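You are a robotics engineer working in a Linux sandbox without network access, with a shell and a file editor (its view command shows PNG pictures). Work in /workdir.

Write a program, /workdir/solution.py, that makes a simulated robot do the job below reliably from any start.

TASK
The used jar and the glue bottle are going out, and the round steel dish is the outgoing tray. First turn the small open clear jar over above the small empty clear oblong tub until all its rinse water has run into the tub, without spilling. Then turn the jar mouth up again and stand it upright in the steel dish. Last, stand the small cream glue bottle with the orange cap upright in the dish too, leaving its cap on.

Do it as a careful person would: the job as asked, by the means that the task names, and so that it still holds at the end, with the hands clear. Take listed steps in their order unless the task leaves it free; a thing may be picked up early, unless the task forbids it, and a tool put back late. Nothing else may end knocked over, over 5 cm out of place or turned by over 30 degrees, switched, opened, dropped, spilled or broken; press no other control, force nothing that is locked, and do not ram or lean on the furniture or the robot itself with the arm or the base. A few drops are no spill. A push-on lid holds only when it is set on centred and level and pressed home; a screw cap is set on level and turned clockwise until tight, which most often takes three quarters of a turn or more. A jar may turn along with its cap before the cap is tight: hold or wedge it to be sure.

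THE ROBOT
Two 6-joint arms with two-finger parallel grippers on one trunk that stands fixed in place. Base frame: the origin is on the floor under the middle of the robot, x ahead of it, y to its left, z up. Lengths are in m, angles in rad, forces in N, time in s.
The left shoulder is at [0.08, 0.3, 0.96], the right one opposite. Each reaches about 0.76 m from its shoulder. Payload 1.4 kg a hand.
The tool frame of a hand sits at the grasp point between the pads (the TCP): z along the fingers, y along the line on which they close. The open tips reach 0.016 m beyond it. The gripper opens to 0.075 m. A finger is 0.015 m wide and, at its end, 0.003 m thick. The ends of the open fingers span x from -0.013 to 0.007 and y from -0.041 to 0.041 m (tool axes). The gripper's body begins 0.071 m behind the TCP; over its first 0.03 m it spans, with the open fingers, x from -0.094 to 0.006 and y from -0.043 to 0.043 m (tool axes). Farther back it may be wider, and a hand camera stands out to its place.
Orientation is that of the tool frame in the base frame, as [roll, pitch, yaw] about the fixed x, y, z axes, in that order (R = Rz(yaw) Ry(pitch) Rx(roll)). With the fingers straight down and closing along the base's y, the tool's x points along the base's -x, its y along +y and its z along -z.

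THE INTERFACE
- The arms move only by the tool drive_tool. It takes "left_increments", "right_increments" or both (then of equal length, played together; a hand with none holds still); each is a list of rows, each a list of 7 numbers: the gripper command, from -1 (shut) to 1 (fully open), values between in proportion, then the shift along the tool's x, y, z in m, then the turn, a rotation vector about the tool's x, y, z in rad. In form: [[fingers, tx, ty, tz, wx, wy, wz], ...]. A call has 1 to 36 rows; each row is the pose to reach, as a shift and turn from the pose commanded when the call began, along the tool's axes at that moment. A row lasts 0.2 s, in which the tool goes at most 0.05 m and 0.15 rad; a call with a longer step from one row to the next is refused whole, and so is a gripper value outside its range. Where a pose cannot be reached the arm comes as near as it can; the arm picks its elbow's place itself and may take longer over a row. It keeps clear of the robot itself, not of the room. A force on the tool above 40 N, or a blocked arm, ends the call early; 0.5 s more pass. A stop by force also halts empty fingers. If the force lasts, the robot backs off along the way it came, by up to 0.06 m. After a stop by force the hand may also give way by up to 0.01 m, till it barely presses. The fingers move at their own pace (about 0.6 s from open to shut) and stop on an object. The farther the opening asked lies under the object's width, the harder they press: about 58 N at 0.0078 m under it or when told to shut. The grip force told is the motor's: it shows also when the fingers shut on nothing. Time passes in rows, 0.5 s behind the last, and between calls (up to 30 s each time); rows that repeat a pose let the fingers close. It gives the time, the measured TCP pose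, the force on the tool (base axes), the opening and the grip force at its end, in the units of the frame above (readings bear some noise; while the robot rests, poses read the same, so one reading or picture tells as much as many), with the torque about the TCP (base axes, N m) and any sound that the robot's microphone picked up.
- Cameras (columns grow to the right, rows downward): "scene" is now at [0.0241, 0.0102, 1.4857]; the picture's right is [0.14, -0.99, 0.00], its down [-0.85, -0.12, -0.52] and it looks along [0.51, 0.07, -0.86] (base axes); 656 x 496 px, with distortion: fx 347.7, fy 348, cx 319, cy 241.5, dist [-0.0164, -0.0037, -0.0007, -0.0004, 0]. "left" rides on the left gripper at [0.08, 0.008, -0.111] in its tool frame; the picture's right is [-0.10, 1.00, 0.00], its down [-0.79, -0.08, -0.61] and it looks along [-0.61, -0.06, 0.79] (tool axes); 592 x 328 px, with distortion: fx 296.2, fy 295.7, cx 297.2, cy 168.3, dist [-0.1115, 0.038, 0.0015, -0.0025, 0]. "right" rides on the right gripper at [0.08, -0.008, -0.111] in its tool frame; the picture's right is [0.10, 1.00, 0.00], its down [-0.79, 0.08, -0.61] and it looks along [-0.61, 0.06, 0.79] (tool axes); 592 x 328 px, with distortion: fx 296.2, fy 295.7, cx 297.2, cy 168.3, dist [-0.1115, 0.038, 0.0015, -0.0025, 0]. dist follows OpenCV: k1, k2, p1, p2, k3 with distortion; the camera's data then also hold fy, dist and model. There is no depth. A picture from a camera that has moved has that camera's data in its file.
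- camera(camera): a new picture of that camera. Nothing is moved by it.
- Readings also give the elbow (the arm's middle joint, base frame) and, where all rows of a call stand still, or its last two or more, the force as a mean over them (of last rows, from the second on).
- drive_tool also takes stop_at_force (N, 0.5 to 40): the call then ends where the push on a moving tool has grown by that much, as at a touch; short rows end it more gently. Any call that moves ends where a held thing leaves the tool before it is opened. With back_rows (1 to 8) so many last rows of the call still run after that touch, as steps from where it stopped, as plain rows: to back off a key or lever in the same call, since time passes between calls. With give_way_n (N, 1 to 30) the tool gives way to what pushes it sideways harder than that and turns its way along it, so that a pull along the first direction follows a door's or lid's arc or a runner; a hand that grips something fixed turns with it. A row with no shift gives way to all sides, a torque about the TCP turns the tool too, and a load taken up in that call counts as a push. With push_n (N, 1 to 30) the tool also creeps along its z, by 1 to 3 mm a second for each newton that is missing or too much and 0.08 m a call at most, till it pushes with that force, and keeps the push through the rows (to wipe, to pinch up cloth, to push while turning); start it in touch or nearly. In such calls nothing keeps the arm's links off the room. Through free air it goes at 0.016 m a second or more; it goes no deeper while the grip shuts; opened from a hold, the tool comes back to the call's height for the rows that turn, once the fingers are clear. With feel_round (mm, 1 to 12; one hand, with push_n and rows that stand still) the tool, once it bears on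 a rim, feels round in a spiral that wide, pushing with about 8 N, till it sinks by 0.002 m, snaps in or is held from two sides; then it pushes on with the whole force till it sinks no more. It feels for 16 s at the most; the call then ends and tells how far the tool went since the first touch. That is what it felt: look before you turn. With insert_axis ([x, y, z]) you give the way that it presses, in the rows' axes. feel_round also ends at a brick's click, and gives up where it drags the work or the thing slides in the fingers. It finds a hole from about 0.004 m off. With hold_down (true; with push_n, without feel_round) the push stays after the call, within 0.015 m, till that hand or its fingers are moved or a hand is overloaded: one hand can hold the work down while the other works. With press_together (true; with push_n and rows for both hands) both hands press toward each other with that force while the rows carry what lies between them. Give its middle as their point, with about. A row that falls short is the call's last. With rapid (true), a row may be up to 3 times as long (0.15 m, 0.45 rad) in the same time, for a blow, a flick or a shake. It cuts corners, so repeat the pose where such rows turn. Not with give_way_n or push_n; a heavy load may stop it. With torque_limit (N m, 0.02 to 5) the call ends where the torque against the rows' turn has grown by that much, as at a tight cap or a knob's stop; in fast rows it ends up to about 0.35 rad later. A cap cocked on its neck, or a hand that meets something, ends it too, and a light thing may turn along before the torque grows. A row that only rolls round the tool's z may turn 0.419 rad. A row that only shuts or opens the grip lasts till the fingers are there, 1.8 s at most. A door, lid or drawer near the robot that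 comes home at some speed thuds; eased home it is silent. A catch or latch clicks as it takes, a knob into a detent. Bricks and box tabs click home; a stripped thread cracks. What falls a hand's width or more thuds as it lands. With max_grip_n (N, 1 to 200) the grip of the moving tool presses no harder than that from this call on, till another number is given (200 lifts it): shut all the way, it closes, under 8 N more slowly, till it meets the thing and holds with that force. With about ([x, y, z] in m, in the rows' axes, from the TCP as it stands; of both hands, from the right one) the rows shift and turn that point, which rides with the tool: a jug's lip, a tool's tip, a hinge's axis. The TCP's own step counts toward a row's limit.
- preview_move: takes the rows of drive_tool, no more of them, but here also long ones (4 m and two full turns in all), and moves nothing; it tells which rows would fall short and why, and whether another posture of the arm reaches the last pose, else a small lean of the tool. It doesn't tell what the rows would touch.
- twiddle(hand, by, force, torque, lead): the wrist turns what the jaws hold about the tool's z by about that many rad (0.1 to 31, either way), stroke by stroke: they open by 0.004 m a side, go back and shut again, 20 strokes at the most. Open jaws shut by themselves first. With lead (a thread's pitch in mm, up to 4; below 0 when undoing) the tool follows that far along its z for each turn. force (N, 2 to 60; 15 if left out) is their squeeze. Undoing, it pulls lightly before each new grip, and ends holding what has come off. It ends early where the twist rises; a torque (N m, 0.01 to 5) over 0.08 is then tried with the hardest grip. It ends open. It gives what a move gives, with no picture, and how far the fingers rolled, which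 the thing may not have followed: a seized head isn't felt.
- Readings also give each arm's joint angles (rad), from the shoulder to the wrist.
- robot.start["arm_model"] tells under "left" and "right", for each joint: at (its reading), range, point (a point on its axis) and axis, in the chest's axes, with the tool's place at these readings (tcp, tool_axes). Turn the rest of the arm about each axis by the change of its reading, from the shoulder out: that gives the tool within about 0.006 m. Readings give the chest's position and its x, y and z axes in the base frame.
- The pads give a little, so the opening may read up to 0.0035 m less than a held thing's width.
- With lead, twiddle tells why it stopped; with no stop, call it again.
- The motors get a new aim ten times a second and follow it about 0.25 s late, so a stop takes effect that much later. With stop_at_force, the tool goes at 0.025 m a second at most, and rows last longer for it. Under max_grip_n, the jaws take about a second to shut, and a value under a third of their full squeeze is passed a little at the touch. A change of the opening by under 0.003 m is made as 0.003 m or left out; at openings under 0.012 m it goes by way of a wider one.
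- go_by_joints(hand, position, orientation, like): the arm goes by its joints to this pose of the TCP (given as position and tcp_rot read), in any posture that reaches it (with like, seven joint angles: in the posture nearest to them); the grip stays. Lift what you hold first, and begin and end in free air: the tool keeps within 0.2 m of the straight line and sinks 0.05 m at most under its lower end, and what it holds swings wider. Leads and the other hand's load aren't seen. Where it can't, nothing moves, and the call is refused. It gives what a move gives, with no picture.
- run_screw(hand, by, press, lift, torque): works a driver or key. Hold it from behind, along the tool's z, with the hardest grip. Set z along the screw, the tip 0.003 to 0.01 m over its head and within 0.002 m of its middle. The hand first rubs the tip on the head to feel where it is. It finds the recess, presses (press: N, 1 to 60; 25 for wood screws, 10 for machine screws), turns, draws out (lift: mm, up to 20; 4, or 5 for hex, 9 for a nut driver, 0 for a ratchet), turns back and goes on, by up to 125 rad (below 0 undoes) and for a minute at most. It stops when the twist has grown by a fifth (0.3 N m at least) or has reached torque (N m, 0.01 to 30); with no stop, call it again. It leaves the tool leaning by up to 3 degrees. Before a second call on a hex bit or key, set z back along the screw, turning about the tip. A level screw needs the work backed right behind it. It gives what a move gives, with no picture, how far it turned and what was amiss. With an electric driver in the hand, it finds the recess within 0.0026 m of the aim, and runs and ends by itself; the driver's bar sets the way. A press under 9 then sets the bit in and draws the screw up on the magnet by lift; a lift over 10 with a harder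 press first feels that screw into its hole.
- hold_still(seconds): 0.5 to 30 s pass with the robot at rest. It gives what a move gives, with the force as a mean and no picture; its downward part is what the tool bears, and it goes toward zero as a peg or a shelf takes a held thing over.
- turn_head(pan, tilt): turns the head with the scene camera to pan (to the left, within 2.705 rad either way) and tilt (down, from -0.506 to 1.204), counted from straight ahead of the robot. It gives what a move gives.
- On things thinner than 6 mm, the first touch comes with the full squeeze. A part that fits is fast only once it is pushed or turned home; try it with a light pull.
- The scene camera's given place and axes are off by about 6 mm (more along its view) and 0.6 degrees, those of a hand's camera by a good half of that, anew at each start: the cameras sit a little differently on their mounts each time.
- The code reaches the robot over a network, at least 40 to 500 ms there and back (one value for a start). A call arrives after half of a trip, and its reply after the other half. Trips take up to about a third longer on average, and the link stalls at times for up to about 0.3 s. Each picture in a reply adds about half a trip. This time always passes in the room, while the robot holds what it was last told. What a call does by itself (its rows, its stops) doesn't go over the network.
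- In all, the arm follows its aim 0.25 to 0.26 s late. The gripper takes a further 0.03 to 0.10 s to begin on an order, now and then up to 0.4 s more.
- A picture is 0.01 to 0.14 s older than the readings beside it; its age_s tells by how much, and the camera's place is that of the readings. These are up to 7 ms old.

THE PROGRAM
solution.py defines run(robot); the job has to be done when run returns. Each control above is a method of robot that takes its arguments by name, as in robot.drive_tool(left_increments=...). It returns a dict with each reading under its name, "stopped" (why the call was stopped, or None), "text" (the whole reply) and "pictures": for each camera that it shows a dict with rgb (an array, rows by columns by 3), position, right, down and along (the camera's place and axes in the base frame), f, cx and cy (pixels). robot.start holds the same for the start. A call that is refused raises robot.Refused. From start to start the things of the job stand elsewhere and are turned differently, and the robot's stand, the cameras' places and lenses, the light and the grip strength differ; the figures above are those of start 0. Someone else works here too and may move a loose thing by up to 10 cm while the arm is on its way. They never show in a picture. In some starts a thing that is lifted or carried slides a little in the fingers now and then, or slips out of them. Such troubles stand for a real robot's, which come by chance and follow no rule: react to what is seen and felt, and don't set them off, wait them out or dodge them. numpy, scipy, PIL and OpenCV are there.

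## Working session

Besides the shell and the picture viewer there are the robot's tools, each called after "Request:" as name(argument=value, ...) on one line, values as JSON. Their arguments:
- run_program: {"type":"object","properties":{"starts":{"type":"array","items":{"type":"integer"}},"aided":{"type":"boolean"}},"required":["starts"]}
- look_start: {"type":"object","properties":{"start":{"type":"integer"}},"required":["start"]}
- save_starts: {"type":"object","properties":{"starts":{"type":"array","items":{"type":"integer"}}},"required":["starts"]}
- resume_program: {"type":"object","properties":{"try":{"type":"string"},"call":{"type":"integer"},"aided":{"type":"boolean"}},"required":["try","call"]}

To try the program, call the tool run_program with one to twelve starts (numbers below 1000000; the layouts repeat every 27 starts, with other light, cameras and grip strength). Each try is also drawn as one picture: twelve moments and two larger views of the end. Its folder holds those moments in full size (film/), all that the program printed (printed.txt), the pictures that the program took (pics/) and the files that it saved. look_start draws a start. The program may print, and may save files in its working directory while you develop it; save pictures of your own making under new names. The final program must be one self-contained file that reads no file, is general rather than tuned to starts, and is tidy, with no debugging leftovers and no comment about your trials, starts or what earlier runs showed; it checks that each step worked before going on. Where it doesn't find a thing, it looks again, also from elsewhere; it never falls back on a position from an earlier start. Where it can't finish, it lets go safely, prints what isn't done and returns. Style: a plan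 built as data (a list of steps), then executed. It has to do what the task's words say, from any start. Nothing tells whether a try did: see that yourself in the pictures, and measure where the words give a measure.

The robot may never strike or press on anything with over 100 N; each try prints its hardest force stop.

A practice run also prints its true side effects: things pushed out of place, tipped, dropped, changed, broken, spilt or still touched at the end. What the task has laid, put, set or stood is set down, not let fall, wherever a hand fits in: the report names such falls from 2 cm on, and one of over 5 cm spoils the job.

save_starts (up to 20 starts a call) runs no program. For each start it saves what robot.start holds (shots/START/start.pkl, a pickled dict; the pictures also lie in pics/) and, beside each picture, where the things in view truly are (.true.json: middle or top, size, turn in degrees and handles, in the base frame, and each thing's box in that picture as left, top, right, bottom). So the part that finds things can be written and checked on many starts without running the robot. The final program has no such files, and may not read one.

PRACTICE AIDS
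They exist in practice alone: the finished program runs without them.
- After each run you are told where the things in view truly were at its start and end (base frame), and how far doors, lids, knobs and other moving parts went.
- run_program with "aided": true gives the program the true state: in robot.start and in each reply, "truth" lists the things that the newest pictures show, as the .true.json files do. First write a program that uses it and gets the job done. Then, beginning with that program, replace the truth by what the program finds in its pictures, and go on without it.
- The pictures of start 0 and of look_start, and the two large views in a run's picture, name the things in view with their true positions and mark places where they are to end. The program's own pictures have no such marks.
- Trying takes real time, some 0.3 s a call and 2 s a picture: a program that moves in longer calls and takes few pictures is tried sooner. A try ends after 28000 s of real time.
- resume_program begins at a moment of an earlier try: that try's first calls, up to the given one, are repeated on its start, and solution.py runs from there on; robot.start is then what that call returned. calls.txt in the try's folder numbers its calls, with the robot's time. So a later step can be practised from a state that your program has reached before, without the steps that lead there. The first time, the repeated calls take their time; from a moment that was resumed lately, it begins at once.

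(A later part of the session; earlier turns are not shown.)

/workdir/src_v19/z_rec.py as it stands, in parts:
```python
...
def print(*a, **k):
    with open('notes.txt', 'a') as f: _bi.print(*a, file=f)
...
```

View /workdir/runs/043_start1024/film.png

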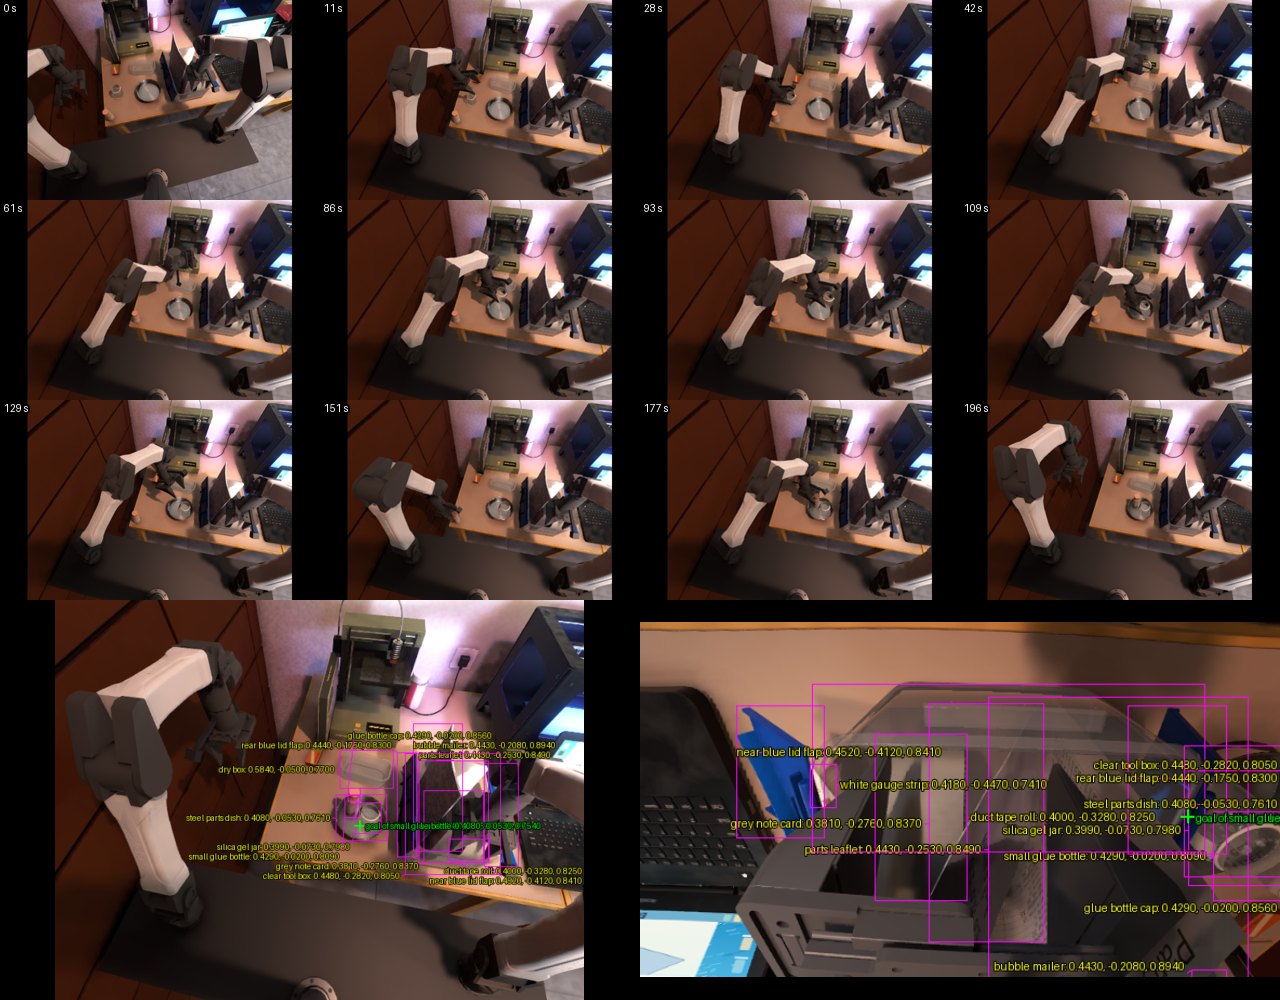

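```bash
cd /workdir && for d in runs/043_*; do echo "$d: $(cat $d/printed.txt | tr '\n' '|') $(cmp $d/solution.py solution.py && echo same)"; done; ls runs/043_start1024/film runs/043_start1024/pics | tr '\n' ' '; python3 -c "
from PIL import Image; print(Image.open('runs/043_start1024/film.png').size)"
```

```text
runs/043_start1018: Done: the jar is emptied and stands in the dish with the glue bottle.| same
runs/043_start1019: Done: the jar is emptied and stands in the dish with the glue bottle.| same
runs/043_start1020: Done: the jar is emptied and stands in the dish with the glue bottle.| same
runs/043_start1021: Done: the jar is emptied and stands in the dish with the glue bottle.| same
runs/043_start1022: Done: the jar is emptied and stands in the dish with the glue bottle.| same
runs/043_start1023: Done: the jar is emptied and stands in the dish with the glue bottle.| same
runs/043_start1024: Done: the jar is emptied and stands in the dish with the glue bottle.| same
runs/043_start1026: Done: the jar is emptied and stands in the dish with the glue bottle.| same
runs/043_start1027: Done: the jar is emptied and stands in the dish with the glue bottle.| same
runs/043_start1028: Done: the jar is emptied and stands in the dish with the glue bottle.| same
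runs/043_start1024/film: 00_0s.png 01_11s.png 02_28s.png 03_42s.png 04_61s.png 05_86s.png 06_93s.png 07_109s.png 08_129s.png 09_151s.png 10_177s.png 11_196s.png  runs/043_start1024/pics: 000_left.json 000_left.png 000_right.json 000_right.png 000_scene.json 000_scene.png 002_scene.json 002_scene.png 006_scene.json 006_scene.png 007_left.json 007_left.png 012_left.json 012_left.png 016_left.json 016_left.png 018_left.json 018_left.png 022_left.json 022_left.png 025_scene.json 025_scene.png 026_left.json 026_left.png 029_scene.json 029_scene.png 030_left.json 030_left.png 041_left.json 041_left.png 044_scene.json 044_scene.png 045_left.json 045_left.png 049_left.json 049_left.png 054_left.json 054_left.png 058_left.json 058_left.png 063_left.json 063_left.png 077_scene.json 077_scene.png 078_left.json 078_left.png 081_scene.json 081_scene.png 082_left.json 082_left.png 084_left.json 084_left.png 088_left.json 088_left.png 090_left.json 090_left.png 094_left.json 094_left.png 096_scene.json 096_scene.png 097_left.json 097_left.png 099_left.json 099_left.png 101_left.json 101_left.png 104_left.json 104_left.png 118_scene.json 118_scene.png 119_left.json 119_left.png (1280, 1000)
```

```bash
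cd /workdir && python3 - <<'E'
import glob
from PIL import Image, ImageDraw
runs=sorted(glob.glob('runs/043_*'))
o=Image.new('RGB',(2*(2*200+361),5*200))
for k,r in enumerate(runs):
    fs=sorted(glob.glob(r+'/pics/*_left.png')); ns=[int(f.split('/')[-1][:3]) for f in fs]
    i=next(i for i in range(3,len(ns)) if ns[i]-ns[i-1]>=9)
    x0,y0=(k%2)*761,(k//2)*200
    for j,f in enumerate((fs[i-3],fs[i])):
        o.paste(Image.open(f).crop((200,70,400,270)),(x0+200*j,y0))
    o.paste(Image.open(fs[-1]).resize((361,200)),(x0+400,y0))
    ImageDraw.Draw(o).text((x0+3,y0+3),r[-4:],fill='yellow')
o.save('check043.png')
E
```

```text
(no output)
```

View /workdir/check043.png

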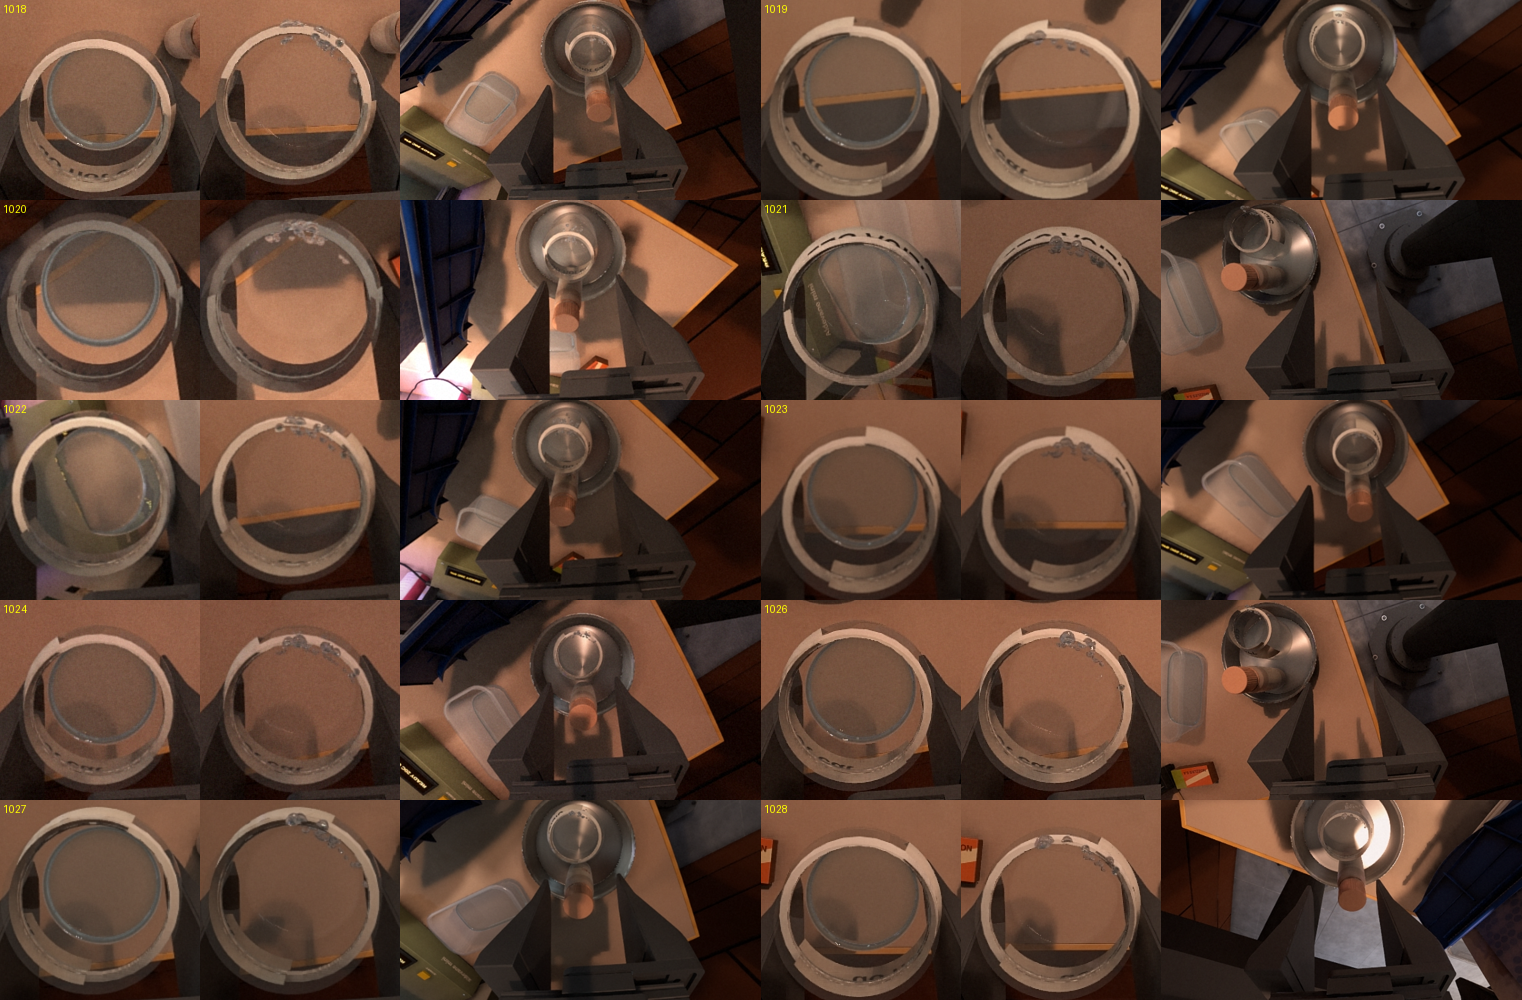

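```bash
cd /workdir && for d in runs/036_*; do echo "$d $(cmp -s $d/solution.py solution.py && echo same): $(cut -c1-130 $d/printed.txt | sort | uniq -c | sort -rn | head -4 | tr '\n' '|')"; done; echo; grep -nE 'open\(|truth|pickle|import os|sleep|TODO|debug|imwrite|trial|start [0-9]' solution.py; grep -n 'print(' solution.py; python3 -m pyflakes solution.py 2>&1 | head; cmp solution.py final_v20.py && echo final
```

```text
runs/036_start1009 same:       1 Done: the jar is emptied and stands in the dish with the glue bottle.|
runs/036_start1010 same:       1 Done: the jar is emptied and stands in the dish with the glue bottle.|
runs/036_start1011 same:       1 Done: the jar is emptied and stands in the dish with the glue bottle.|
runs/036_start1012 same:       5 Trouble while trying to empty the jar into the tub: the jar is no longer where it was|      1 Trouble while trying to empty the jar into the tub: stopped in row 6 (left hand): the held thing left the tool; the commanded pose|      1 Not done: empty the jar into the tub; stand the jar in the dish; take the glue bottle; stand the glue bottle in the dish|
runs/036_start1014 same:       1 Done: the jar is emptied and stands in the dish with the glue bottle.|
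runs/036_start1015 same:       1 Done: the jar is emptied and stands in the dish with the glue bottle.|
runs/036_start1016 same:       4 Trouble while trying to stand the jar in the dish: the jar is not to be seen|      1 Trouble while trying to stand the jar in the dish: the jar is no longer where it was|      1 Trouble while trying to stand the jar in the dish: stopped in row 1 (left hand): the held thing left the tool; the commanded pose |      1 Not done: stand the jar in the dish; take the glue bottle; stand the glue bottle in the dish|
runs/036_start1017 same:       1 Done: the jar is emptied and stands in the dish with the glue bottle.|
runs/036_start1040 same:       1 Done: the jar is emptied and stands in the dish with the glue bottle.|

1293:        print(f"Trouble while trying to {what}: {trouble}")
1314:        print("Not done:", "; ".join(step[0] for step in undone))
1316:        print("Done: the jar is emptied and stands in the dish with the glue bottle.")
python3.13: No module named pyflakes
final
```

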